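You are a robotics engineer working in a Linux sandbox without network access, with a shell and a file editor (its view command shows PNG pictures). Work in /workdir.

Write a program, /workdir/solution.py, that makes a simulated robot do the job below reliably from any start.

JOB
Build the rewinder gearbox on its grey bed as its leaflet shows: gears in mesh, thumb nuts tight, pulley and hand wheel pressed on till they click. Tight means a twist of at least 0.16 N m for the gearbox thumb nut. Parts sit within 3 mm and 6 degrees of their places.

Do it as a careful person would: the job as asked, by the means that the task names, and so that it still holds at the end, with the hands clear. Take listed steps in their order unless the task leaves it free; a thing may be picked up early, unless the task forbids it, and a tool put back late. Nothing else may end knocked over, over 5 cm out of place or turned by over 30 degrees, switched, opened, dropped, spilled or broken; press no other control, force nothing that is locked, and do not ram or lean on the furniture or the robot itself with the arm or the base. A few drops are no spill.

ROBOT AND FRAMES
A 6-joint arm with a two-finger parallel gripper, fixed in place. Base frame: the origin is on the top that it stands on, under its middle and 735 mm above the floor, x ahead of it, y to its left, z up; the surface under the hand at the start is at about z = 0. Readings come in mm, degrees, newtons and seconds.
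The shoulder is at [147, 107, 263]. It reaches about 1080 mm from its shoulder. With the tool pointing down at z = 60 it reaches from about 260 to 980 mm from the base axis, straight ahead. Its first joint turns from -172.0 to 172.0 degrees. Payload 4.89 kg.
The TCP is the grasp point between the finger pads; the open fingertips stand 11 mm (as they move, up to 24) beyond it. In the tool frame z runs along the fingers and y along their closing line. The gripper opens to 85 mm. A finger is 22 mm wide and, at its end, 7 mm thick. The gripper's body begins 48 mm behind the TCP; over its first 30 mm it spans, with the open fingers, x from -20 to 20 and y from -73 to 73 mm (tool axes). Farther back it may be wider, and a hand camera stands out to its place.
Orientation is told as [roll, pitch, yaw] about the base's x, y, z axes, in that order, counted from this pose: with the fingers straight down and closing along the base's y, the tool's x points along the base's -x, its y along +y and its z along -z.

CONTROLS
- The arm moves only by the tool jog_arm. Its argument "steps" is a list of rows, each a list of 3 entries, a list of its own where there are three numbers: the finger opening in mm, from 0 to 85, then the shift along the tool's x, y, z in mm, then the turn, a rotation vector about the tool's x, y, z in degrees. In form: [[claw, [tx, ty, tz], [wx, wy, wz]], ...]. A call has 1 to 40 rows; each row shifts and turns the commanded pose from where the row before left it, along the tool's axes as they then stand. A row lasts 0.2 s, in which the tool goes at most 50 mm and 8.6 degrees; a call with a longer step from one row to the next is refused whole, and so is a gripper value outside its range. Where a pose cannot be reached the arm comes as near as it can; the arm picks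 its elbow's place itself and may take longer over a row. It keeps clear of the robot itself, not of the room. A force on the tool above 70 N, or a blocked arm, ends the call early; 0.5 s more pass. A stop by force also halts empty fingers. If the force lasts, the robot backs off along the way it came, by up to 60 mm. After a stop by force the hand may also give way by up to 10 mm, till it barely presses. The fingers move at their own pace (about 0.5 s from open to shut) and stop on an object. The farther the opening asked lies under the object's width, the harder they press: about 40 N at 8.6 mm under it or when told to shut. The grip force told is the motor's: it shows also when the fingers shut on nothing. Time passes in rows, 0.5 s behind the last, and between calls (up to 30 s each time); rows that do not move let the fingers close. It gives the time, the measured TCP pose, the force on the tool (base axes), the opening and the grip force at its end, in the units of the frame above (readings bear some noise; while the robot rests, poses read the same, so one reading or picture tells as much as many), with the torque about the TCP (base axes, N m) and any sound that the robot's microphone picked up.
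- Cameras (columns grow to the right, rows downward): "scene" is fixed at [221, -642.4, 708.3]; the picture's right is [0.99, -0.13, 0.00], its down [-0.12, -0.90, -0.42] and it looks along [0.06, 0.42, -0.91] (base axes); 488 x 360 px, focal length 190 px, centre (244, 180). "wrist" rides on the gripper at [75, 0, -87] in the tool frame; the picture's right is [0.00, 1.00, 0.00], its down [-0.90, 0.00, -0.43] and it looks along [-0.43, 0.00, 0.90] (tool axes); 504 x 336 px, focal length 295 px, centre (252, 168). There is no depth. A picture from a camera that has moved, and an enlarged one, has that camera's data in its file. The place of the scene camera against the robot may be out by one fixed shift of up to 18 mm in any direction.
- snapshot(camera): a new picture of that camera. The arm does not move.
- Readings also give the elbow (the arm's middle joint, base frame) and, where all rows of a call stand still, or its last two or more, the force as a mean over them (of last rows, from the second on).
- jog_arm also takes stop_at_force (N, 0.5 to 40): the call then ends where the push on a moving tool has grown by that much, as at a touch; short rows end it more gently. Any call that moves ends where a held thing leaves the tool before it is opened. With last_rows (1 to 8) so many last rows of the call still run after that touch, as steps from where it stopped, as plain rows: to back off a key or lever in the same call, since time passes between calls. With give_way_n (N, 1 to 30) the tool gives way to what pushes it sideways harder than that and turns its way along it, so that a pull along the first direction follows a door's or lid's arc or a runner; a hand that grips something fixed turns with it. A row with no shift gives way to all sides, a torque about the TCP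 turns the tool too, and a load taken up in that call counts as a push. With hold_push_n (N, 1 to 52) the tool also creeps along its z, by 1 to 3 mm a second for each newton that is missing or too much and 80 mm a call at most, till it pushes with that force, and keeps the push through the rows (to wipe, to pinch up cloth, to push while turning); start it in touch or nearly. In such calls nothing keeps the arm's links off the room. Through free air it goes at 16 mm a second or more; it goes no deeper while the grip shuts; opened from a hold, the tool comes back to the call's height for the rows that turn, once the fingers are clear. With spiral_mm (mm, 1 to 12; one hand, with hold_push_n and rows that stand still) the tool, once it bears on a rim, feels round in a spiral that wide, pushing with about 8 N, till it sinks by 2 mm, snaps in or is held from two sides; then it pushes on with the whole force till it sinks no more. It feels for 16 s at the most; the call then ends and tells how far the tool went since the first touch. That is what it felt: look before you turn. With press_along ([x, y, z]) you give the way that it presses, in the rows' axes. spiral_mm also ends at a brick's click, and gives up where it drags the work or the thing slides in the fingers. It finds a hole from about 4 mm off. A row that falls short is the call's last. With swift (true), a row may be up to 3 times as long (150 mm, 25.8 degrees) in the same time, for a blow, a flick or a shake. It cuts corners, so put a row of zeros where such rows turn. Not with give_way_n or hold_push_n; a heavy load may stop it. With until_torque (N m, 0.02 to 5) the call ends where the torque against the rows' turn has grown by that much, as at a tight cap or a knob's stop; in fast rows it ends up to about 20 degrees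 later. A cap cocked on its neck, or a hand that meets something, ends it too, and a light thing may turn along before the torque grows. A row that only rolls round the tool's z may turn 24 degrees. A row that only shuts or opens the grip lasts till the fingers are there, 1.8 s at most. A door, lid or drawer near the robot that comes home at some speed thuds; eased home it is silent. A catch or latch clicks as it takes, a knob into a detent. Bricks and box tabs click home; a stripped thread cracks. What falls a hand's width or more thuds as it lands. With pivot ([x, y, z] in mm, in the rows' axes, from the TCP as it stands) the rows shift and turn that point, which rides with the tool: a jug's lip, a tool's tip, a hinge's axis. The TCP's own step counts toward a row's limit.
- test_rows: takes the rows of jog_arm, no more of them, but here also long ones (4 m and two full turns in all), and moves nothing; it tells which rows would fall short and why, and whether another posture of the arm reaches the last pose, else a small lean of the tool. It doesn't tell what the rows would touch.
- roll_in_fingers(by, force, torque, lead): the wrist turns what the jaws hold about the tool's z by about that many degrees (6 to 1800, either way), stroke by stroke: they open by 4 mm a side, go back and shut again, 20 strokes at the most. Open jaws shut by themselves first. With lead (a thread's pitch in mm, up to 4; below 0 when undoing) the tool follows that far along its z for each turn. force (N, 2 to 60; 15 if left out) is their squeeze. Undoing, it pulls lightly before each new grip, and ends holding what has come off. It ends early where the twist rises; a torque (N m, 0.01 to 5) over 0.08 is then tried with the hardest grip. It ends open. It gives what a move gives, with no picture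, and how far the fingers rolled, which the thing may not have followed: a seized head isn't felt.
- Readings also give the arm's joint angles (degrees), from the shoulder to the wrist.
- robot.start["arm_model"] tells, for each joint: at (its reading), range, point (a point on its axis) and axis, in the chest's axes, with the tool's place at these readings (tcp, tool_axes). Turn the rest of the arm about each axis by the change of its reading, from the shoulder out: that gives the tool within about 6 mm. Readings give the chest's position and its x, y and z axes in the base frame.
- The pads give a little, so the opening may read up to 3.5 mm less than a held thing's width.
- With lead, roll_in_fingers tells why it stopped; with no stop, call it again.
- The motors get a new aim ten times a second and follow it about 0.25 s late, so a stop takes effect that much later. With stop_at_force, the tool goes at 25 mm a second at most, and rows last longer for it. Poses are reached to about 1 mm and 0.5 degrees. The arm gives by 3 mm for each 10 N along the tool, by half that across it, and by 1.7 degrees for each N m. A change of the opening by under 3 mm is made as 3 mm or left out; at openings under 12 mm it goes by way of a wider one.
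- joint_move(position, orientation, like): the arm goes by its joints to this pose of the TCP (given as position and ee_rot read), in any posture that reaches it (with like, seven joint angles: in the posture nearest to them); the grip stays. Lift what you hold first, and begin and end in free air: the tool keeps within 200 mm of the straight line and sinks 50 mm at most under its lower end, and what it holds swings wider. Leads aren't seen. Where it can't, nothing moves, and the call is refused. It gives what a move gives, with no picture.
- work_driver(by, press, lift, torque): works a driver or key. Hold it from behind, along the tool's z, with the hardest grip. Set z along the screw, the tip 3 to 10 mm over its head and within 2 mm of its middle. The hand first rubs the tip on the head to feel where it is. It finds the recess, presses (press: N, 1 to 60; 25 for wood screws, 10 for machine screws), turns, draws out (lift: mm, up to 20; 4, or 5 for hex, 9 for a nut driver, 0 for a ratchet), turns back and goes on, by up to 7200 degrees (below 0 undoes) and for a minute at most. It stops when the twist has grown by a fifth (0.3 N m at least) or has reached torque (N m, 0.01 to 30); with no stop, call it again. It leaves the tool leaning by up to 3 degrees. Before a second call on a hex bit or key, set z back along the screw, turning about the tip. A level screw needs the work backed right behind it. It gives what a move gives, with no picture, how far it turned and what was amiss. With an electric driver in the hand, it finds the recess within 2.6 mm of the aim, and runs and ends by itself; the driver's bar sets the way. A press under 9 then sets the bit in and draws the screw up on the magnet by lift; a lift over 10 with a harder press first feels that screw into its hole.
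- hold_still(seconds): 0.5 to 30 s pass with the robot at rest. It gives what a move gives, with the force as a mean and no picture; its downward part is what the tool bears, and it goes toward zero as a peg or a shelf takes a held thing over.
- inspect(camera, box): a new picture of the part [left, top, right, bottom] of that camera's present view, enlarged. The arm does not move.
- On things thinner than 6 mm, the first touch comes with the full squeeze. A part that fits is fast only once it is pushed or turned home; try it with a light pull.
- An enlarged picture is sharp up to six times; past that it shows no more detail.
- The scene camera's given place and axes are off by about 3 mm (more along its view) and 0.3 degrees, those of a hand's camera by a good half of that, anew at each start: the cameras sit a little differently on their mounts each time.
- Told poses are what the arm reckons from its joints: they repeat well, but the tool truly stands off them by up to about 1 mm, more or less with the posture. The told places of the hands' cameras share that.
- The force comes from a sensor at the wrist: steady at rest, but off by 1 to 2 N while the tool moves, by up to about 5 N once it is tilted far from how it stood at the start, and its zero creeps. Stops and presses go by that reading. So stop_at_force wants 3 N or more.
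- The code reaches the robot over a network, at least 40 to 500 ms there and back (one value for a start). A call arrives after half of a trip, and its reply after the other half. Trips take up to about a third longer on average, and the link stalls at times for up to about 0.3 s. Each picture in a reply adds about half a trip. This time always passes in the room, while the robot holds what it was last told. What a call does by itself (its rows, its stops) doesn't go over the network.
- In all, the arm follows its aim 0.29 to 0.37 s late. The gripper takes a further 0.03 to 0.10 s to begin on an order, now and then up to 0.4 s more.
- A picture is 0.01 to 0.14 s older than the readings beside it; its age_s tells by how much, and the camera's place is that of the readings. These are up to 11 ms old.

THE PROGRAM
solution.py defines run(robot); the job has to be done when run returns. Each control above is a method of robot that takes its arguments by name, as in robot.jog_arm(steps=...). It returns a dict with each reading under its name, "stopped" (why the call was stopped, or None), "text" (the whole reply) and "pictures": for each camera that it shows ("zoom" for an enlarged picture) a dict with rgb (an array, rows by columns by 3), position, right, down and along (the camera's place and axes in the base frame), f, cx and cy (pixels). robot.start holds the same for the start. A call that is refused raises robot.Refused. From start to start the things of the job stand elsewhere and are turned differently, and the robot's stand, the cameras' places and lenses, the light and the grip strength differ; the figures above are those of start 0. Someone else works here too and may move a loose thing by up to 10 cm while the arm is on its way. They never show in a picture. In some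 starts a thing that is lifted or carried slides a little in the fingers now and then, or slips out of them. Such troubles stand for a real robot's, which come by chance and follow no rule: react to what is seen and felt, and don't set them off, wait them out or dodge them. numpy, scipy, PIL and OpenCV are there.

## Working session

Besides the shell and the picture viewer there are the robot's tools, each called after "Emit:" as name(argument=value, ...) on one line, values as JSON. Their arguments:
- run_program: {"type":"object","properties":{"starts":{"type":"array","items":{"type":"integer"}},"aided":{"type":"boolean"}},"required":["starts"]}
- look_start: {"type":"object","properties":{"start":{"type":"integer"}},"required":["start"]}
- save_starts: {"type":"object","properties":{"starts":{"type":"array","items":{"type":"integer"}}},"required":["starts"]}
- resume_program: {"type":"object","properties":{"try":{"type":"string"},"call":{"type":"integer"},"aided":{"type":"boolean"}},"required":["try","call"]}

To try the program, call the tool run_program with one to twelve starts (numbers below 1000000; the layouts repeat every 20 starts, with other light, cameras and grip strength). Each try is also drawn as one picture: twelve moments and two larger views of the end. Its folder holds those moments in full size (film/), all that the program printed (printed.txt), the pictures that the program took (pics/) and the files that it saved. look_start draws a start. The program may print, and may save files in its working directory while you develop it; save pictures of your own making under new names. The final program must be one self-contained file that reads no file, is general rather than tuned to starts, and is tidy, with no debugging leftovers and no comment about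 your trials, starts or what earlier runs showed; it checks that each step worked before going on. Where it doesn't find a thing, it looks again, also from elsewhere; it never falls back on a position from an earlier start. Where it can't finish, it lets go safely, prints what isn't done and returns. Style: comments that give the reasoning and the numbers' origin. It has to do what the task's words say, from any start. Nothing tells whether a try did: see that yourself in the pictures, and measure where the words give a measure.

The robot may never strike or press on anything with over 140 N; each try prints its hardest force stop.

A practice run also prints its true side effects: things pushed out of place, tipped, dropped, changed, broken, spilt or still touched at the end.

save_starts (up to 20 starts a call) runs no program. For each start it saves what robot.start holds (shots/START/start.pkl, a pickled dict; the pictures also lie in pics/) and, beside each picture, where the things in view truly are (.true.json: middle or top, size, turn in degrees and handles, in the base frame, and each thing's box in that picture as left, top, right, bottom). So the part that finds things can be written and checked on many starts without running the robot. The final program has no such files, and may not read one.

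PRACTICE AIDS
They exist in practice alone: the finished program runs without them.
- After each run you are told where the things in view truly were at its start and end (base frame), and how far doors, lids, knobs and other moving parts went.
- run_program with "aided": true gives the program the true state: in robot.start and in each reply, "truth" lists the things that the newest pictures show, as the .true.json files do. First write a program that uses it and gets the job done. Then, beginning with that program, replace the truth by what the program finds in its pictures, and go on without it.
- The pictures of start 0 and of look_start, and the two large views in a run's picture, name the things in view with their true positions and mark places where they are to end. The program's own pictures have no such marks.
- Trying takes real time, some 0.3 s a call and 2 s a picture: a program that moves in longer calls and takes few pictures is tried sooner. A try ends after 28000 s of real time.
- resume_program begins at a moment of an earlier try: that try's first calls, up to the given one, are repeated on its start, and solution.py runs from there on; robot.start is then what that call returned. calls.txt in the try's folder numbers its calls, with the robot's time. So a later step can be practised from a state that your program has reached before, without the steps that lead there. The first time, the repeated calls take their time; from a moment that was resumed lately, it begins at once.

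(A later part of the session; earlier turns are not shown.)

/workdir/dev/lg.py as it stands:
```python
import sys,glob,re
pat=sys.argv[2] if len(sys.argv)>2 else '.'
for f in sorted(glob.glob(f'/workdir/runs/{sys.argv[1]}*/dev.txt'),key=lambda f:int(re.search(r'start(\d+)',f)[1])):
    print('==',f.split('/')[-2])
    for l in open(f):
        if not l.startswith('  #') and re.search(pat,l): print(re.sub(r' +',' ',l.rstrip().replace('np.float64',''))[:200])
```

Emit:
run_program(starts=[0,15,2,3,4,6,7,8,10,14,17,19], aided=true)

```text
start 0: the program ran to its end; ended at 1095 s after 643 calls; force stops 0; side effects: none; picture: runs/031_start0/film.png
truly, at the start (base frame, mm): purple gear wheel middle [677.0, -606.0, 31.0], turned 49.0 degrees; green gear wheel middle [337.0, -111.0, 10.0], turned -48.0 degrees; yellow gear wheel middle [763.0, -530.0, 10.0], turned 40.0 degrees; steel shaft middle [504.0, -245.0, 40.0], turned -17.0 degrees; orange gear wheel middle [384.0, -25.0, 16.0], turned -109.0 degrees; cover pillar middle [683.0, -460.0, 25.0], turned -88.0 degrees; cover pillar middle [540.0, -615.0, 25.0], turned 13.0 degrees; gearbox cover middle [409.0, -528.0, 4.0], turned -70.0 degrees; gearbox thumb nut middle [478.0, -443.0, 7.0], turned 23.0 degrees; gearbox thumb nut middle [875.0, -353.0, 7.0], turned -139.0 degrees; belt pulley middle [619.0, -326.0, 7.0], turned 21.0 degrees; hand wheel middle [599.0, -676.0, 19.0], turned 119.0 degrees; gearbox leaflet middle [686.0, -181.0, 133.0], turned -44.0 degrees; shaft rack middle [455.0, -230.0, 10.0], turned -17.0 degrees
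truly, at the end (base frame, mm): purple gear wheel middle [485.0, -336.0, 61.0], turned 40.0 degrees; steel shaft middle [535.0, -387.0, 42.0], turned -12.0 degrees; green gear wheel middle [510.0, -362.0, 50.0], turned -43.0 degrees; steel shaft middle [510.0, -362.0, 42.0], turned -11.0 degrees; yellow gear wheel middle [535.0, -387.0, 60.0], turned 43.0 degrees; orange gear wheel middle [561.0, -413.0, 76.0], turned -178.0 degrees; gearbox cover middle [523.0, -375.0, 75.0], turned -45.0 degrees; gearbox thumb nut middle [452.0, -304.0, 86.0], turned -31.0 degrees; gearbox thumb nut middle [594.0, -445.0, 86.0], turned -164.0 degrees; belt pulley middle [485.0, -336.0, 88.0], turned 18.0 degrees; hand wheel middle [561.0, -413.0, 100.0], turned 133.0 degrees; shaft rack middle [455.0, -230.0, 10.0], turned -17.0 degrees; gearbox leaflet middle [686.0, -181.0, 133.0], turned -44.0 degrees
truly, parts that move: brown flat box lid flap turns from 90 (shut) to 0 (open) degrees: 0 at the start, 0 to 0 on the way, 0 at the end; brown flat box right lid wing turns from 90 (shut) to 0 (open) degrees: 0 at the start, 0 to 0 on the way, 0 at the end
done

start 15: the program ran to its end; ended at 1119 s after 654 calls; force stops 0; side effects: none; picture: runs/031_start15/film.png
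truly, at the start (base frame, mm): steel shaft middle [857.0, -411.0, 40.0], turned 177.0 degrees; short gear spacer middle [587.0, -243.0, 4.0], turned 108.0 degrees; purple gear wheel middle [303.0, -249.0, 31.0], turned 169.0 degrees; steel shaft middle [823.0, -409.0, 40.0], turned 177.0 degrees; green gear wheel middle [899.0, -302.0, 10.0], turned -81.0 degrees; steel shaft middle [789.0, -407.0, 40.0], turned 177.0 degrees; long gear spacer middle [422.0, -136.0, 14.0], turned 7.0 degrees; yellow gear wheel middle [441.0, -51.0, 10.0], turned 78.0 degrees; steel shaft middle [755.0, -406.0, 40.0], turned 177.0 degrees; orange gear wheel middle [795.0, -333.0, 16.0], turned -29.0 degrees; cover pillar middle [494.0, -368.0, 25.0], turned -92.0 degrees; cover pillar middle [163.0, -303.0, 25.0], turned 109.0 degrees; gearbox cover middle [841.0, -96.0, 4.0], turned 159.0 degrees; gearbox thumb nut middle [526.0, -106.0, 7.0], turned 162.0 degrees; gearbox thumb nut middle [384.0, -290.0, 7.0], turned -115.0 degrees; belt pulley middle [338.0, -354.0, 7.0], turned -76.0 degrees
truly, at the end (base frame, mm): purple gear wheel middle [619.0, -305.0, 61.0], turned -166.0 degrees; steel shaft middle [583.0, -305.0, 42.0], turned -177.0 degrees; green gear wheel middle [583.0, -305.0, 50.0], turned -52.0 degrees; steel shaft middle [547.0, -305.0, 42.0], turned -172.0 degrees; yellow gear wheel middle [548.0, -305.0, 60.0], turned 100.0 degrees; orange gear wheel middle [511.0, -305.0, 76.0], turned -6.0 degrees; cover pillar middle [665.0, -305.0, 47.0], turned -41.0 degrees; cover pillar middle [465.0, -305.0, 47.0], turned -154.0 degrees; gearbox cover middle [565.0, -305.0, 75.0], turned -180.0 degrees; gearbox thumb nut middle [665.0, -305.0, 86.0], turned -153.0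 degrees; gearbox thumb nut middle [465.0, -305.0, 86.0], turned -46.0 degrees; belt pulley middle [619.0, -305.0, 88.0], turned -12.0 degrees; hand wheel middle [511.0, -305.0, 100.0], turned -13.0 degrees; gearbox leaflet middle [493.0, -530.0, 133.0], turned 179.0 degrees; shaft rack middle [805.0, -408.0, 10.0], turned 177.0 degrees
done

start 2: the program ran to its end; ended at 2102 s after 1184 calls; force stops 0; side effects: none; picture: runs/031_start2/film.png
truly, at the start (base frame, mm): steel shaft middle [323.0, -113.0, 40.0], turned -37.0 degrees; short gear spacer middle [460.0, -224.0, 4.0], turned -60.0 degrees; purple gear wheel middle [729.0, -635.0, 31.0], turned 55.0 degrees; steel shaft middle [350.0, -134.0, 40.0], turned -37.0 degrees; medium gear spacer middle [323.0, -358.0, 9.0], turned 126.0 degrees; green gear wheel middle [253.0, -395.0, 10.0], turned -52.0 degrees; steel shaft middle [378.0, -154.0, 40.0], turned -37.0 degrees; long gear spacer middle [290.0, -342.0, 14.0], turned 117.0 degrees; yellow gear wheel middle [863.0, -432.0, 10.0], turned 83.0 degrees; steel shaft middle [405.0, -174.0, 40.0], turned -37.0 degrees; extra long gear spacer middle [297.0, -272.0, 19.0], turned 68.0 degrees; orange gear wheel middle [257.0, -65.0, 16.0], turned 160.0 degrees; cover pillar middle [634.0, -576.0, 25.0], turned 93.0 degrees; cover pillar middle [569.0, -578.0, 25.0], turned 132.0 degrees; gearbox cover middle [429.0, -480.0, 4.0], turned -25.0 degrees; gearbox thumb nut middle [661.0, -708.0, 7.0], turned 101.0 degrees
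truly, at the end (base frame, mm): steel shaft middle [668.0, -332.0, 4.0], turned 30.0 degrees; purple gear wheel middle [729.0, -635.0, 31.0], turned 55.0 degrees; steel shaft middle [510.0, -362.0, 42.0], turned -34.0 degrees; medium gear spacer middle [323.0, -358.0, 9.0], turned 126.0 degrees; green gear wheel middle [253.0, -395.0, 10.0], turned -52.0 degrees; steel shaft middle [485.0, -336.0, 42.0], turned -49.0 degrees; long gear spacer middle [290.0, -342.0, 14.0], turned 117.0 degrees; yellow gear wheel middle [863.0, -432.0, 10.0], turned 83.0 degrees; steel shaft middle [425.0, -20.0, 4.0], turned -3.0 degrees; extra long gear spacer middle [297.0, -272.0, 19.0], turned 68.0 degrees; orange gear wheel middle [257.0, -65.0, 16.0], turned 160.0 degrees; cover pillar middle [634.0, -576.0, 25.0], turned 93.0 degrees; cover pillar middle [569.0, -578.0, 25.0], turned 132.0 degrees; gearbox cover middle [429.0, -480.0, 4.0], turned -25.0 degrees; gearbox thumb nut middle [661.0, -708.0, 7.0], turned 101.0 degrees; gearbox thumb nut middle [583.0, -290.0, 7.0], turned 50.0 degrees
Unfinished('no shaft could be found and picked up')

start 3: the program ran to its end; ended at 1468 s after 819 calls; force stops 0; side effects: none; picture: runs/031_start3/film.png
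truly, at the start (base frame, mm): purple gear wheel middle [689.0, -572.0, 31.0], turned -104.0 degrees; medium gear spacer middle [269.0, -234.0, 9.0], turned -1.0 degrees; green gear wheel middle [357.0, -392.0, 10.0], turned 61.0 degrees; yellow gear wheel middle [520.0, -616.0, 10.0], turned -57.0 degrees; steel shaft middle [462.0, -178.0, 40.0], turned -62.0 degrees; extra long gear spacer middle [581.0, -156.0, 19.0], turned 144.0 degrees; orange gear wheel middle [308.0, -67.0, 16.0], turned -45.0 degrees; cover pillar middle [785.0, -560.0, 25.0], turned -49.0 degrees; cover pillar middle [621.0, -183.0, 25.0], turned 34.0 degrees; gearbox cover middle [459.0, -321.0, 4.0], turned -49.0 degrees; gearbox thumb nut middle [440.0, -418.0, 7.0], turned 67.0 degrees; gearbox thumb nut middle [737.0, -335.0, 7.0], turned 66.0 degrees; belt pulley middle [752.0, -492.0, 7.0], turned 176.0 degrees; hand wheel middle [904.0, -365.0, 19.0], turned 118.0 degrees
truly, at the end (base frame, mm): steel shaft middle [606.0, -316.0, 42.0], turned -71.0 degrees; purple gear wheel middle [556.0, -266.0, 61.0], turned -96.0 degrees; steel shaft middle [581.0, -291.0, 42.0], turned -75.0 degrees; green gear wheel middle [581.0, -291.0, 50.0], turned 84.0 degrees; yellow gear wheel middle [606.0, -317.0, 60.0], turned -35.0 degrees; orange gear wheel middle [632.0, -342.0, 76.0], turned 70.0 degrees; gearbox cover middle [593.0, -304.0, 75.0], turned -45.0 degrees; gearbox thumb nut middle [523.0, -233.0, 86.0], turned 88.0 degrees; gearbox thumb nut middle [664.0, -375.0, 86.0], turned -51.0 degrees; belt pulley middle [556.0, -266.0, 88.0], turned 175.0 degrees; hand wheel middle [632.0, -342.0, 100.0], turned 84.0 degrees; shaft rack middle [437.0, -132.0, 10.0], turned -62.0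 degrees; gearbox leaflet middle [727.0, -99.0, 133.0], turned -44.0 degrees
done

start 4: the program ran to its end; ended at 1012 s after 655 calls; force stops 0; side effects: gb spacer0 on the floor; picture: runs/031_start4/film.png
truly, at the start (base frame, mm): steel shaft middle [467.0, -139.0, 40.0], turned -30.0 degrees; short gear spacer middle [397.0, -296.0, 4.0], turned 121.0 degrees; purple gear wheel middle [819.0, -575.0, 31.0], turned 110.0 degrees; steel shaft middle [496.0, -156.0, 40.0], turned -30.0 degrees; medium gear spacer middle [445.0, -364.0, 9.0], turned 32.0 degrees; green gear wheel middle [326.0, -363.0, 10.0], turned 74.0 degrees; steel shaft middle [526.0, -173.0, 40.0], turned -30.0 degrees; long gear spacer middle [421.0, -175.0, 14.0], turned -73.0 degrees; yellow gear wheel middle [918.0, -399.0, 10.0], turned -114.0 degrees; steel shaft middle [555.0, -190.0, 40.0], turned -30.0 degrees; extra long gear spacer middle [237.0, -210.0, 19.0], turned -24.0 degrees; orange gear wheel middle [186.0, -168.0, 16.0], turned 123.0 degrees; cover pillar middle [704.0, -565.0, 25.0], turned 11.0 degrees; cover pillar middle [544.0, -498.0, 25.0], turned 138.0 degrees; gearbox cover middle [429.0, -536.0, 4.0], turned -8.0 degrees; gearbox thumb nut middle [608.0, -707.0, 7.0], turned 94.0 degrees
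truly, at the end (base frame, mm): steel shaft middle [596.0, -377.0, 42.0], turned -34.0 degrees; purple gear wheel middle [819.0, -575.0, 31.0], turned 110.0 degrees; steel shaft middle [571.0, -352.0, 42.0], turned -35.0 degrees; medium gear spacer middle [445.0, -364.0, 9.0], turned 32.0 degrees; green gear wheel middle [326.0, -363.0, 10.0], turned 74.0 degrees; steel shaft middle [545.0, -326.0, 42.0], turned -34.0 degrees; yellow gear wheel middle [918.0, -399.0, 10.0], turned -114.0 degrees; steel shaft middle [520.0, -301.0, 42.0], turned -34.0 degrees; extra long gear spacer middle [237.0, -210.0, 19.0], turned -24.0 degrees; orange gear wheel middle [186.0, -168.0, 16.0], turned 123.0 degrees; cover pillar middle [704.0, -565.0, 25.0], turned 11.0 degrees; cover pillar middle [544.0, -498.0, 25.0], turned 138.0 degrees; gearbox cover middle [429.0, -536.0, 4.0], turned -8.0 degrees; gearbox thumb nut middle [608.0, -707.0, 7.0], turned 94.0 degrees; gearbox thumb nut middle [670.0, -533.0, 7.0], turned -107.0 degrees; belt pulley middle [713.0, -374.0, 7.0], turned -117.0 degrees
Unfinished('no short spacer could be found and picked up')

start 6: the program ran to its end; ended at 722 s after 446 calls; force stops 0; side effects: none; picture: runs/031_start6/film.png
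truly, at the start (base frame, mm): short gear spacer middle [366.0, -218.0, 4.0], turned 152.0 degrees; purple gear wheel middle [818.0, -258.0, 31.0], turned -54.0 degrees; green gear wheel middle [520.0, -194.0, 10.0], turned -113.0 degrees; long gear spacer middle [339.0, -181.0, 14.0], turned -31.0 degrees; yellow gear wheel middle [877.0, -522.0, 10.0], turned 55.0 degrees; extra long gear spacer middle [530.0, 128.0, 19.0], turned 9.0 degrees; orange gear wheel middle [574.0, 53.0, 16.0], turned 30.0 degrees; cover pillar middle [873.0, -381.0, 25.0], turned 157.0 degrees; cover pillar middle [838.0, -469.0, 25.0], turned -159.0 degrees; gearbox cover middle [559.0, -505.0, 4.0], turned 148.0 degrees; gearbox thumb nut middle [618.0, -83.0, 7.0], turned 129.0 degrees; gearbox thumb nut middle [578.0, -266.0, 7.0], turned 142.0 degrees; belt pulley middle [964.0, -397.0, 7.0], turned 7.0 degrees; hand wheel middle [653.0, -440.0, 19.0], turned -42.0 degrees
truly, at the end (base frame, mm): steel shaft middle [702.0, -271.0, 42.0], turned -30.0 degrees; short gear spacer middle [628.0, -193.0, 78.0], turned 179.0 degrees; purple gear wheel middle [818.0, -258.0, 31.0], turned -54.0 degrees; steel shaft middle [677.0, -246.0, 42.0], turned -29.0 degrees; green gear wheel middle [520.0, -194.0, 10.0], turned -113.0 degrees; steel shaft middle [652.0, -220.0, 42.0], turned -29.0 degrees; long gear spacer middle [339.0, -181.0, 14.0], turned -31.0 degrees; yellow gear wheel middle [877.0, -522.0, 10.0], turned 55.0 degrees; steel shaft middle [626.0, -195.0, 42.0], turned -29.0 degrees; extra long gear spacer middle [530.0, 128.0, 19.0], turned 9.0 degrees; orange gear wheel middle [574.0, 53.0, 16.0], turned 30.0 degrees; cover pillar middle [873.0, -381.0, 25.0],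 turned 157.0 degrees; cover pillar middle [838.0, -469.0, 25.0], turned -159.0 degrees; gearbox cover middle [559.0, -505.0, 4.0], turned 148.0 degrees; gearbox thumb nut middle [618.0, -83.0, 7.0], turned 129.0 degrees; gearbox thumb nut middle [578.0, -266.0, 7.0], turned 142.0 degrees
Unfinished('no short spacer could be found and picked up')

start 7: the program ran to its end; ended at 1552 s after 875 calls; force stops 0; side effects: none; picture: runs/031_start7/film.png
truly, at the start (base frame, mm): purple gear wheel middle [647.0, -530.0, 31.0], turned -152.0 degrees; green gear wheel middle [240.0, -264.0, 10.0], turned -141.0 degrees; steel shaft middle [420.0, -164.0, 40.0], turned -48.0 degrees; yellow gear wheel middle [560.0, -624.0, 10.0], turned -49.0 degrees; steel shaft middle [443.0, -189.0, 40.0], turned -48.0 degrees; orange gear wheel middle [249.0, -109.0, 16.0], turned -178.0 degrees; cover pillar middle [561.0, -338.0, 25.0], turned -20.0 degrees; cover pillar middle [478.0, -465.0, 25.0], turned 57.0 degrees; gearbox cover middle [345.0, -554.0, 4.0], turned -141.0 degrees; gearbox thumb nut middle [520.0, -265.0, 7.0], turned -19.0 degrees; gearbox thumb nut middle [540.0, -536.0, 7.0], turned -22.0 degrees; belt pulley middle [727.0, -687.0, 7.0], turned -163.0 degrees; hand wheel middle [766.0, -495.0, 19.0], turned -59.0 degrees; gearbox leaflet middle [659.0, -179.0, 133.0], turned -48.0 degrees; shaft rack middle [408.0, -152.0, 10.0], turned -48.0 degrees
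truly, at the end (base frame, mm): purple gear wheel middle [484.0, -336.0, 61.0], turned -146.0 degrees; steel shaft middle [536.0, -387.0, 42.0], turned -44.0 degrees; green gear wheel middle [510.0, -362.0, 50.0], turned -70.0 degrees; steel shaft middle [510.0, -362.0, 42.0], turned -42.0 degrees; yellow gear wheel middle [535.0, -387.0, 60.0], turned -78.0 degrees; orange gear wheel middle [561.0, -413.0, 76.0], turned -71.0 degrees; gearbox cover middle [523.0, -374.0, 75.0], turned -45.0 degrees; gearbox thumb nut middle [594.0, -445.0, 86.0], turned -20.0 degrees; belt pulley middle [484.0, -336.0, 88.0], turned -53.0 degrees; hand wheel middle [561.0, -413.0, 100.0], turned -64.0 degrees; gearbox leaflet middle [659.0, -179.0, 133.0], turned -48.0 degrees
truly, parts that move: brown flat box lid flap turns from 90 (shut) to 0 (open) degrees: 0 at the start, 0 to 0 on the way, 0 at the end
done

start 8: the program ran to its end; ended at 1595 s after 901 calls; force stops 0; side effects: none; picture: runs/031_start8/film.png
truly, at the start (base frame, mm): steel shaft middle [396.0, -204.0, 40.0], turned -79.0 degrees; short gear spacer middle [237.0, -120.0, 4.0], turned 100.0 degrees; purple gear wheel middle [445.0, -598.0, 31.0], turned -114.0 degrees; steel shaft middle [403.0, -238.0, 40.0], turned -79.0 degrees; medium gear spacer middle [388.0, -397.0, 9.0], turned -69.0 degrees; green gear wheel middle [404.0, 7.0, 10.0], turned 136.0 degrees; steel shaft middle [409.0, -271.0, 40.0], turned -79.0 degrees; long gear spacer middle [294.0, -103.0, 14.0], turned -127.0 degrees; yellow gear wheel middle [742.0, -533.0, 10.0], turned -50.0 degrees; steel shaft middle [416.0, -304.0, 40.0], turned -79.0 degrees; extra long gear spacer middle [312.0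, -322.0, 19.0], turned -166.0 degrees; orange gear wheel middle [242.0, -261.0, 16.0], turned -179.0 degrees; cover pillar middle [584.0, -220.0, 25.0], turned 65.0 degrees; cover pillar middle [661.0, -305.0, 25.0], turned 146.0 degrees; gearbox cover middle [443.0, -458.0, 4.0], turned 26.0 degrees; gearbox thumb nut middle [695.0, -467.0, 7.0], turned -112.0 degrees
truly, at the end (base frame, mm): purple gear wheel middle [521.0, -301.0, 61.0], turned -95.0 degrees; steel shaft middle [571.0, -352.0, 42.0], turned -74.0 degrees; green gear wheel middle [546.0, -327.0, 50.0], turned -50.0 degrees; steel shaft middle [546.0, -327.0, 42.0], turned -61.0 degrees; yellow gear wheel middle [571.0, -352.0, 60.0], turned -57.0 degrees; orange gear wheel middle [596.0, -378.0, 76.0], turned -144.0 degrees; cover pillar middle [488.0, -269.0, 47.0], turned 61.0 degrees; cover pillar middle [629.0, -410.0, 47.0], turned 137.0 degrees; gearbox cover middle [559.0, -340.0, 75.0], turned -45.0 degrees; gearbox thumb nut middle [488.0, -269.0, 86.0], turned -53.0 degrees; gearbox thumb nut middle [629.0, -410.0, 86.0], turned 70.0 degrees; belt pulley middle [521.0, -301.0, 88.0], turned -104.0 degrees; hand wheel middle [596.0, -378.0, 100.0], turned -166.0 degrees; shaft rack middle [406.0, -254.0, 10.0], turned -79.0 degrees; gearbox leaflet middle [773.0, -188.0, 133.0], turned -43.0 degrees
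done

start 10: the program ran to its end; ended at 1050 s after 612 calls; force stops 0; side effects: none; picture: runs/031_start10/film.png
truly, at the start (base frame, mm): short gear spacer middle [529.0, -209.0, 4.0], turned -120.0 degrees; purple gear wheel middle [602.0, -359.0, 31.0], turned -103.0 degrees; medium gear spacer middle [369.0, -373.0, 9.0], turned 15.0 degrees; green gear wheel middle [451.0, -73.0, 10.0], turned -21.0 degrees; steel shaft middle [580.0, -11.0, 40.0], turned -32.0 degrees; yellow gear wheel middle [818.0, -456.0, 10.0], turned -93.0 degrees; steel shaft middle [608.0, -30.0, 40.0], turned -32.0 degrees; extra long gear spacer middle [353.0, -123.0, 19.0], turned -105.0 degrees; orange gear wheel middle [769.0, -201.0, 16.0], turned 98.0 degrees; cover pillar middle [516.0, -145.0, 25.0], turned 176.0 degrees; cover pillar middle [576.0, -289.0, 25.0], turned -62.0 degrees; gearbox cover middle [443.0, -252.0, 4.0], turned -40.0 degrees; gearbox thumb nut middle [535.0, -442.0, 7.0], turned 46.0 degrees; gearbox thumb nut middle [764.0, -553.0, 7.0], turned -168.0 degrees; belt pulley middle [869.0, -386.0, 7.0], turned -13.0 degrees; hand wheel middle [623.0, -614.0, 19.0], turned 110.0 degrees
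truly, at the end (base frame, mm): 
Unfinished('no cover could be found and picked up')

start 14: the program ran to its end; ended at 3669 s after 1753 calls; force stops 0; side effects: none; picture: runs/031_start14/film.png
truly, at the start (base frame, mm): steel shaft middle [404.0, -88.0, 40.0], turned -58.0 degrees; short gear spacer middle [705.0, -222.0, 4.0], turned -76.0 degrees; purple gear wheel middle [763.0, -695.0, 31.0], turned -77.0 degrees; medium gear spacer middle [467.0, -58.0, 9.0], turned -6.0 degrees; green gear wheel middle [534.0, 1.0, 10.0], turned 165.0 degrees; steel shaft middle [440.0, -146.0, 40.0], turned -58.0 degrees; long gear spacer middle [500.0, -82.0, 14.0], turned 22.0 degrees; yellow gear wheel middle [827.0, -355.0, 10.0], turned 128.0 degrees; steel shaft middle [458.0, -174.0, 40.0], turned -58.0 degrees; extra long gear spacer middle [342.0, -304.0, 19.0], turned 116.0 degrees; orange gear wheel middle [207.0, -105.0, 16.0], turned 133.0 degrees; cover pillar middle [854.0, -530.0, 25.0], turned 137.0 degrees; cover pillar middle [739.0, -365.0, 25.0], turned 173.0 degrees; gearbox cover middle [718.0, -491.0, 4.0], turned -44.0 degrees; gearbox thumb nut middle [559.0, -316.0, 7.0], turned -31.0 degrees; gearbox thumb nut middle [529.0, -611.0, 7.0], turned 128.0 degrees
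truly, at the end (base frame, mm): purple gear wheel middle [591.0, -230.0, 61.0], turned 45.0 degrees; steel shaft middle [642.0, -281.0, 42.0], turned -64.0 degrees; green gear wheel middle [616.0, -256.0, 50.0], turned 134.0 degrees; steel shaft middle [616.0, -256.0, 42.0], turned -51.0 degrees; yellow gear wheel middle [642.0, -281.0, 60.0], turned 122.0 degrees; orange gear wheel middle [668.0, -306.0, 76.0], turned 84.0 degrees; cover pillar middle [700.0, -339.0, 47.0], turned -127.0 degrees; cover pillar middle [558.0, -197.0, 47.0], turned -178.0 degrees; gearbox cover middle [630.0, -268.0, 75.0], turned -45.0 degrees; gearbox thumb nut middle [558.0, -198.0, 86.0], turned -77.0 degrees; gearbox thumb nut middle [615.0, -566.0, 7.0], turned 135.0 degrees; belt pulley middle [718.0, -609.0, 7.0], turned -162.0 degrees; hand wheel middle [522.0, -482.0, 19.0], turned 98.0 degrees; shaft rack middle [431.0, -131.0, 10.0], turned -58.0 degrees; gearbox leaflet middle [814.0, -108.0, 133.0], turned -46.0 degrees
Unfinished('no thumb nut could be found and picked up')

start 17: the program ran to its end; ended at 1509 s after 792 calls; force stops 0; side effects: none; picture: runs/031_start17/film.png
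truly, at the start (base frame, mm): steel shaft middle [497.0, -53.0, 40.0], turned -15.0 degrees; short gear spacer middle [569.0, -390.0, 4.0], turned 59.0 degrees; purple gear wheel middle [904.0, -311.0, 31.0], turned -131.0 degrees; steel shaft middle [530.0, -62.0, 40.0], turned -15.0 degrees; medium gear spacer middle [475.0, -163.0, 9.0], turned -129.0 degrees; green gear wheel middle [457.0, -342.0, 10.0], turned -89.0 degrees; steel shaft middle [563.0, -70.0, 40.0], turned -15.0 degrees; yellow gear wheel middle [635.0, -292.0, 10.0], turned -39.0 degrees; steel shaft middle [596.0, -79.0, 40.0], turned -15.0 degrees; extra long gear spacer middle [304.0, -127.0, 19.0], turned -89.0 degrees; orange gear wheel middle [378.0, 8.0, 16.0], turned 147.0 degrees; cover pillar middle [814.0, -478.0, 25.0], turned -55.0 degrees; cover pillar middle [754.0, -596.0, 25.0], turned -81.0 degrees; gearbox cover middle [572.0, -318.0, 4.0], turned -47.0 degrees; gearbox thumb nut middle [728.0, -194.0, 7.0], turned 162.0 degrees; gearbox thumb nut middle [546.0, -207.0, 7.0], turned 101.0 degrees
truly, at the end (base frame, mm): purple gear wheel middle [626.0, -195.0, 61.0], turned -136.0 degrees; steel shaft middle [677.0, -246.0, 42.0], turned -20.0 degrees; green gear wheel middle [652.0, -220.0, 50.0], turned -76.0 degrees; steel shaft middle [652.0, -220.0, 42.0], turned -20.0 degrees; yellow gear wheel middle [677.0, -245.0, 60.0], turned -102.0 degrees; orange gear wheel middle [702.0, -271.0, 76.0], turned 147.0 degrees; cover pillar middle [594.0, -162.0, 47.0], turned -42.0 degrees; cover pillar middle [735.0, -304.0, 47.0], turned -64.0 degrees; gearbox cover middle [665.0, -233.0, 75.0], turned -45.0 degrees; gearbox thumb nut middle [594.0, -162.0, 86.0],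 turned -113.0 degrees; gearbox thumb nut middle [735.0, -304.0, 86.0], turned 96.0 degrees; belt pulley middle [626.0, -195.0, 88.0], turned -166.0 degrees; hand wheel middle [702.0, -271.0, 100.0], turned -83.0 degrees; shaft rack middle [547.0, -66.0, 10.0], turned -15.0 degrees; gearbox leaflet middle [765.0, 8.0, 133.0], turned -39.0 degrees
done

start 19: the program ran to its end; ended at 1170 s after 816 calls; force stops 0; side effects: none; picture: runs/031_start19/film.png
truly, at the start (base frame, mm): purple gear wheel middle [856.0, 220.0, 31.0], turned 51.0 degrees; medium gear spacer middle [416.0, 289.0, 9.0], turned -17.0 degrees; green gear wheel middle [493.0, -39.0, 10.0], turned 7.0 degrees; steel shaft middle [309.0, 188.0, 40.0], turned -26.0 degrees; long gear spacer middle [533.0, 281.0, 14.0], turned -1.0 degrees; yellow gear wheel middle [942.0, 221.0, 10.0], turned -96.0 degrees; steel shaft middle [340.0, 173.0, 40.0], turned -26.0 degrees; extra long gear spacer middle [688.0, 48.0, 19.0], turned -4.0 degrees; orange gear wheel middle [256.0, 411.0, 16.0], turned 65.0 degrees; cover pillar middle [529.0, 26.0, 25.0], turned -169.0 degrees; cover pillar middle [627.0, 157.0, 25.0], turned -67.0 degrees; gearbox cover middle [529.0, 89.0, 4.0], turned 9.0 degrees; gearbox thumb nut middle [697.0, -45.0, 7.0], turned -106.0 degrees; gearbox thumb nut middle [528.0, 153.0, 7.0], turned 11.0 degrees; hand wheel middle [869.0, 37.0, 19.0], turned -149.0 degrees; gearbox leaflet middle [585.0, 451.0, 133.0], turned 0.0 degrees
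truly, at the end (base frame, mm): purple gear wheel middle [856.0, 220.0, 31.0], turned 51.0 degrees; steel shaft middle [603.0, 205.0, 42.0], turned -40.0 degrees; green gear wheel middle [493.0, -39.0, 10.0], turned 7.0 degrees; steel shaft middle [567.0, 205.0, 42.0], turned -25.0 degrees; long gear spacer middle [533.0, 288.0, 14.0], turned -1.0 degrees; yellow gear wheel middle [942.0, 221.0, 10.0], turned -96.0 degrees; steel shaft middle [531.0, 205.0, 42.0], turned -15.0 degrees; extra long gear spacer middle [688.0, 48.0, 19.0], turned -4.0 degrees; orange gear wheel middle [256.0, 411.0, 16.0], turned 65.0 degrees; cover pillar middle [529.0, 26.0, 25.0], turned -169.0 degrees; cover pillar middle [627.0, 157.0, 25.0], turned -67.0 degrees; gearbox cover middle [529.0, 89.0, 4.0], turned 9.0 degrees; gearbox thumb nut middle [697.0, -45.0, 7.0], turned -106.0 degrees; gearbox thumb nut middle [528.0, 153.0, 7.0], turned 11.0 degrees; belt pulley middle [891.0, 388.0, 7.0], turned -54.0 degrees; hand wheel middle [869.0, 37.0, 19.0], turned -149.0 degrees
truly, parts that move: brown flat box lid flap turns from 90 (shut) to 0 (open) degrees: 0 at the start, 0 to 0 on the way, 0 at the end; brown flat box right lid wing turns from 90 (shut) to 0 (open) degrees: 0 at the start, 0 to 0 on the way, 0 at the end; brown flat box lid turns from 90 (shut) to 0 (open) degrees: 0 at the start, 0 to 0 on the way, 0 at the end; brown flat box left lid wing turns from 90 (shut) to 0 (open) degrees: 0 at the start, 0 to 0 on the way, 0 at the end
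Unfinished('no shaft could be found and picked up')
```

```bash
cd /workdir; for s in 2 19; do python dev/lg.py 031_start$s 'DROPS|SLIP|AFTER|TROUBLE|NO GRIP|NOWAY|STUDY|MISSING|PICK|LAND|PUT|foot|hold ' | sed 's/array//g' | cut -c1-170 | head -42; done
```

```text
== 031_start2
DROPS {0: 11, 2: 17}
PICK shaft [ 404.91 -173.83 40.59] tilt 0 lean 0 yaw -47 n 8 room 18.2 w 8
 seehold 0.54 0.58 0.55
PUT shaft -54.0 10.0 300 slant 0
SLIP shaft [ 452.4 -271.2 182.2]
 AFTER [((323.0, -113.0, 40.0), 0), ((350.0, -134.0, 40.0), 0), ((378.0, -154.0, 40.0), 0), ((508.0, -220.0, 4.0), 90)] [('shaft', ([ 509., -219., 5.]), 90, (0.79)), ('sh
 STUDY shaft 3 [(0.04), (0.72)] [ 508.46 -218.84 4.59] free 0.77 [ 507.7 -218.72 4.48] 89 [((508.0, -220.0, 4.0), 90)]
PICK shaft [ 509.13 -218.84 4.59] tilt 90 lean 0 yaw -37 n 8 room 13.9 w 8
 LAND shaft slant -90 lean 0 tilt 90
PICK shaft [ 377.83 -153.27 40.59] tilt 0 lean 0 yaw -47 n 8 room 18.2 w 8
 seehold 0.58 0.71 0.59
PUT shaft -54.0 10.0 300 slant 0
 seehold 0.66 0.85 0.66
 hold [0.24 0.07 1.44] 0.3 bias [-0.21 0.46 -0.21]
 foot [ 0.42 -0.13 -0.18] F [-0.42 -0.42 1.2 ]
PICK shaft [ 350.75 -132.71 40.59] tilt 0 lean 0 yaw -47 n 8 room 18.2 w 8
 seehold 0.63 0.68 0.61
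PUT shaft -18.0 10.0 -45 slant 0
 seehold 0.62 0.84 0.63
 hold [-0.13 0.04 0.33] 0.1 bias [-0.1 0.44 -0.34]
 foot [0. 0.14 0.32] F [-0.14 -0.28 0.3 ]
PICK shaft [ 323.68 -112.14 40.59] tilt 0 lean 0 yaw -47 n 8 room 30.0 w 8
 seehold 0.58 0.67 0.58
PUT shaft 18.0 10.0 -45 slant -1
SLIP shaft [ 535.5 -386.8 182.6]
 AFTER [((424.0, -21.0, 4.0), 90), ((485.0, -336.0, 42.0), 0), ((510.0, -362.0, 42.0), 0), ((668.0, -332.0, 4.0), 90)] [('shaft', ([ 670., -332., 5.]), 90, (0.9)), ('shaf
 STUDY shaft 3 [(0.0), (0.82)] [ 668.03 -329.58 4.59] free 0.88 [ 667.83 -329.56 5.19] 92 [((668.0, -332.0, 4.0), 90)]
PICK shaft [ 670.03 -331.58 4.59] tilt 90 lean 0 yaw 26 n 8 room 1.3 w 72.0
NO GRIP
MISSING
 STUDY shaft 3 [(0.0), (0.81)] [ 668.59 -329.84 4.59] free 0.86 [ 668.7 -330.58 5.17] 90 [((668.0, -332.0, 4.0), 90)]
PICK shaft [ 667.92 -329.18 4.59] tilt 90 lean 0 yaw 30 n 8 room 3.9 w 72.0
NO GRIP
MISSING
PICK shaft [ 404.91 -173.83 40.59] tilt 0 lean 0 yaw -47 n 8 room 18.2 w 8
MISSING
 STUDY shaft 3 [(0.05), (0.65)] [423.15 -19.99 4.59] free 0.71 [423.17 -19.69 4.47] 93 [((424.0, -21.0, 4.0), 90)]
PICK shaft [425.15 -19.99 4.59] tilt 90 lean 0 yaw -94 n 8 room 23.7 w 8
 LAND shaft slant -90 lean 0 tilt 90
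PICK shaft [ 377.31 -152.55 40.59] tilt 0 lean 0 yaw -46 n 8 room 18.2 w 8
MISSING
== 031_start19
DROPS {9: 5, 12: 18, 13: 28, 17: 24, 18: 19}
PICK shaft [337.18 175.42 38.85] tilt 0 lean 0 yaw 5 n 8 room 13.6 w 8
 seehold 0.49 0.62 0.48
PUT shaft -54.0 10.0 15 slant 0
 seehold 0.59 0.88 0.6
 hold [ 0.17 0.02 -0.47] -0.2 bias [0.24 0.16 0.94]
 foot [ 0.11 0.16 -0.25] F [ 0.7 -0.6 0.3]
PICK shaft [306.35 189.76 38.85] tilt 0 lean 0 yaw 15 n 8 room 10.1 w 8
 seehold 0.44 0.68 0.44
PUT shaft -18.0 10.0 15 slant 0
 seehold 0.52 0.81 0.53
 hold [ 0.18 -0.02 -0.65] -0.3 bias [0.22 0.17 0.44]
 foot [ 0.51 -0.01 0.36] F [ 0.5 -0.1 0.7]
PICK shaft [275.52 204.09 38.85] tilt 0 lean 0 yaw 15 n 8 room 10.1 w 8
 seehold 0.46 0.64 0.46
PUT shaft 18.0 10.0 0 slant 0
 seehold 0.48 0.7 0.48
 hold [ 0.21 0.01 -0.29] -0.0 bias [ 0.04 -0.02 0.36]
 foot [0.47 0.04 0.01] F [ 0.2 -0.1 0.9]
PICK shaft [244.69 218.43 38.85] tilt 0 lean 0 yaw 25 n 8 room 30.0 w 8
 seehold 0.49 0.65 0.48
PUT shaft 54.0 10.0 0 slant 0
SLIP shaft [528.8 207.4 181.5]
 AFTER [((499.0, 275.0, 4.0), 90), ((531.0, 205.0, 42.0), 0), ((567.0, 205.0, 42.0), 0), ((603.0, 205.0, 42.0), 0)] [('shaft', ([337., 175., 39.]), 0, (0.72)), ('shaft', 
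PICK shaft [337.18 175.42 38.85] tilt 0 lean 0 yaw 5 n 8 room 13.6 w 8
MISSING
PICK shaft [310.63 186.73 38.85] tilt 0 lean 0 yaw 14 n 8 room 10.1 w 8
MISSING
PICK shaft [275.83 204.1 38.85] tilt 0 lean 0 yaw 14 n 8 room 10.1 w 8
MISSING
PICK shaft [243.97 219.13 38.85] tilt 0 lean 0 yaw 15 n 8 room 10.1 w 8
MISSING
 STUDY shaft 3 [(0.15), (0.49)] [1104.25 177.94 2.85] free 0.54 [1105.17 177.44 2.19] 86 []
NOWAY
PICK short spacer [1062.37 206.85 2.85] tilt 0 lean -39 yaw 28 n 8 room 10.0 w 15
 STUDY shaft 3 [(0.03), (0.58)] [1100.07 115.23 2.85] free 0.63 [1102.02 119.22 0.17] 83 []
NOWAY
PICK short spacer [1062.37 206.85 2.85] tilt 0 lean -39 yaw 28 n 8 room 10.0 w 15
NOWAY
PICK short spacer [1062.37 206.85 2.85] tilt 0 lean -39 yaw 28 n 8 room 10.0 w 15
PICK shaft [338.51 173.88 38.85] tilt 0 lean 0 yaw 4 n 8 room 13.6 w 8
```

```bash
cd /workdir && ls && ls dev src && wc -l src/*.py
```

```text
dev
pics
runs
shots
solution.py
src
start0
view
dev:
ba0.py
ba1.py
build.py
dl.py
ed.py
feet.py
final.py
holdtest.py
lg.py
lib0.py
lint.py
mont.py
plan.py
plotlay.py
pm.py
prof.py
rec.py
slides.py
src_v1
src_v2
src_v3
src_v4
z_drop.py
z_groups.py
z_m1.py
z_m2.py
z_m3.py
z_m4.py
z_mech.py
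z_plan.py
z_run.py
z_slip.py
z_survey.py
z_t.py

src:
a_base.py
b_pics.py
c_fit.py
d_parts.py
e_find.py
f_room.py
g_move.py
h_grip.py
i_job.py
j_run.py
   277 src/a_base.py
   154 src/b_pics.py
   222 src/c_fit.py
   133 src/d_parts.py
   196 src/e_find.py
   124 src/f_room.py
   275 src/g_move.py
   432 src/h_grip.py
   242 src/i_job.py
    15 src/j_run.py
  2070 total
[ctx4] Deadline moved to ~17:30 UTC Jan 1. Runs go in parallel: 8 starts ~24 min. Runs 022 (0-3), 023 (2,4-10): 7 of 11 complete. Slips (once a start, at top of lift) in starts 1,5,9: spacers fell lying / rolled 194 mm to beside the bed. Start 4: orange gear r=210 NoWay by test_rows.
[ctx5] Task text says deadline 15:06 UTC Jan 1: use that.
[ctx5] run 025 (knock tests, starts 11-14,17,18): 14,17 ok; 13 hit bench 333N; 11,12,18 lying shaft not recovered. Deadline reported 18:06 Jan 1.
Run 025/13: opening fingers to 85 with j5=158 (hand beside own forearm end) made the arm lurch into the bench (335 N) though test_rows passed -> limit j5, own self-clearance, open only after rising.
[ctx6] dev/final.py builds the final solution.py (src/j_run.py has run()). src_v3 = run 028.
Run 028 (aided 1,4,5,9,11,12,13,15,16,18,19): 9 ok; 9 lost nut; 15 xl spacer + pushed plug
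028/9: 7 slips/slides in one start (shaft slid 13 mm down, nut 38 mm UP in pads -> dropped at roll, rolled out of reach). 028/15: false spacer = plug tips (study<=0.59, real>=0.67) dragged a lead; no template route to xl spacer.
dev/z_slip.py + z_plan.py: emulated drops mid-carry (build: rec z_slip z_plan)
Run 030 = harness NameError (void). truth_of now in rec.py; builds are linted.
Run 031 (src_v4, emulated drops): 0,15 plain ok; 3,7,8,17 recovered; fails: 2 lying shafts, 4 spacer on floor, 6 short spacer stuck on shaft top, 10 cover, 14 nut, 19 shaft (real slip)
```

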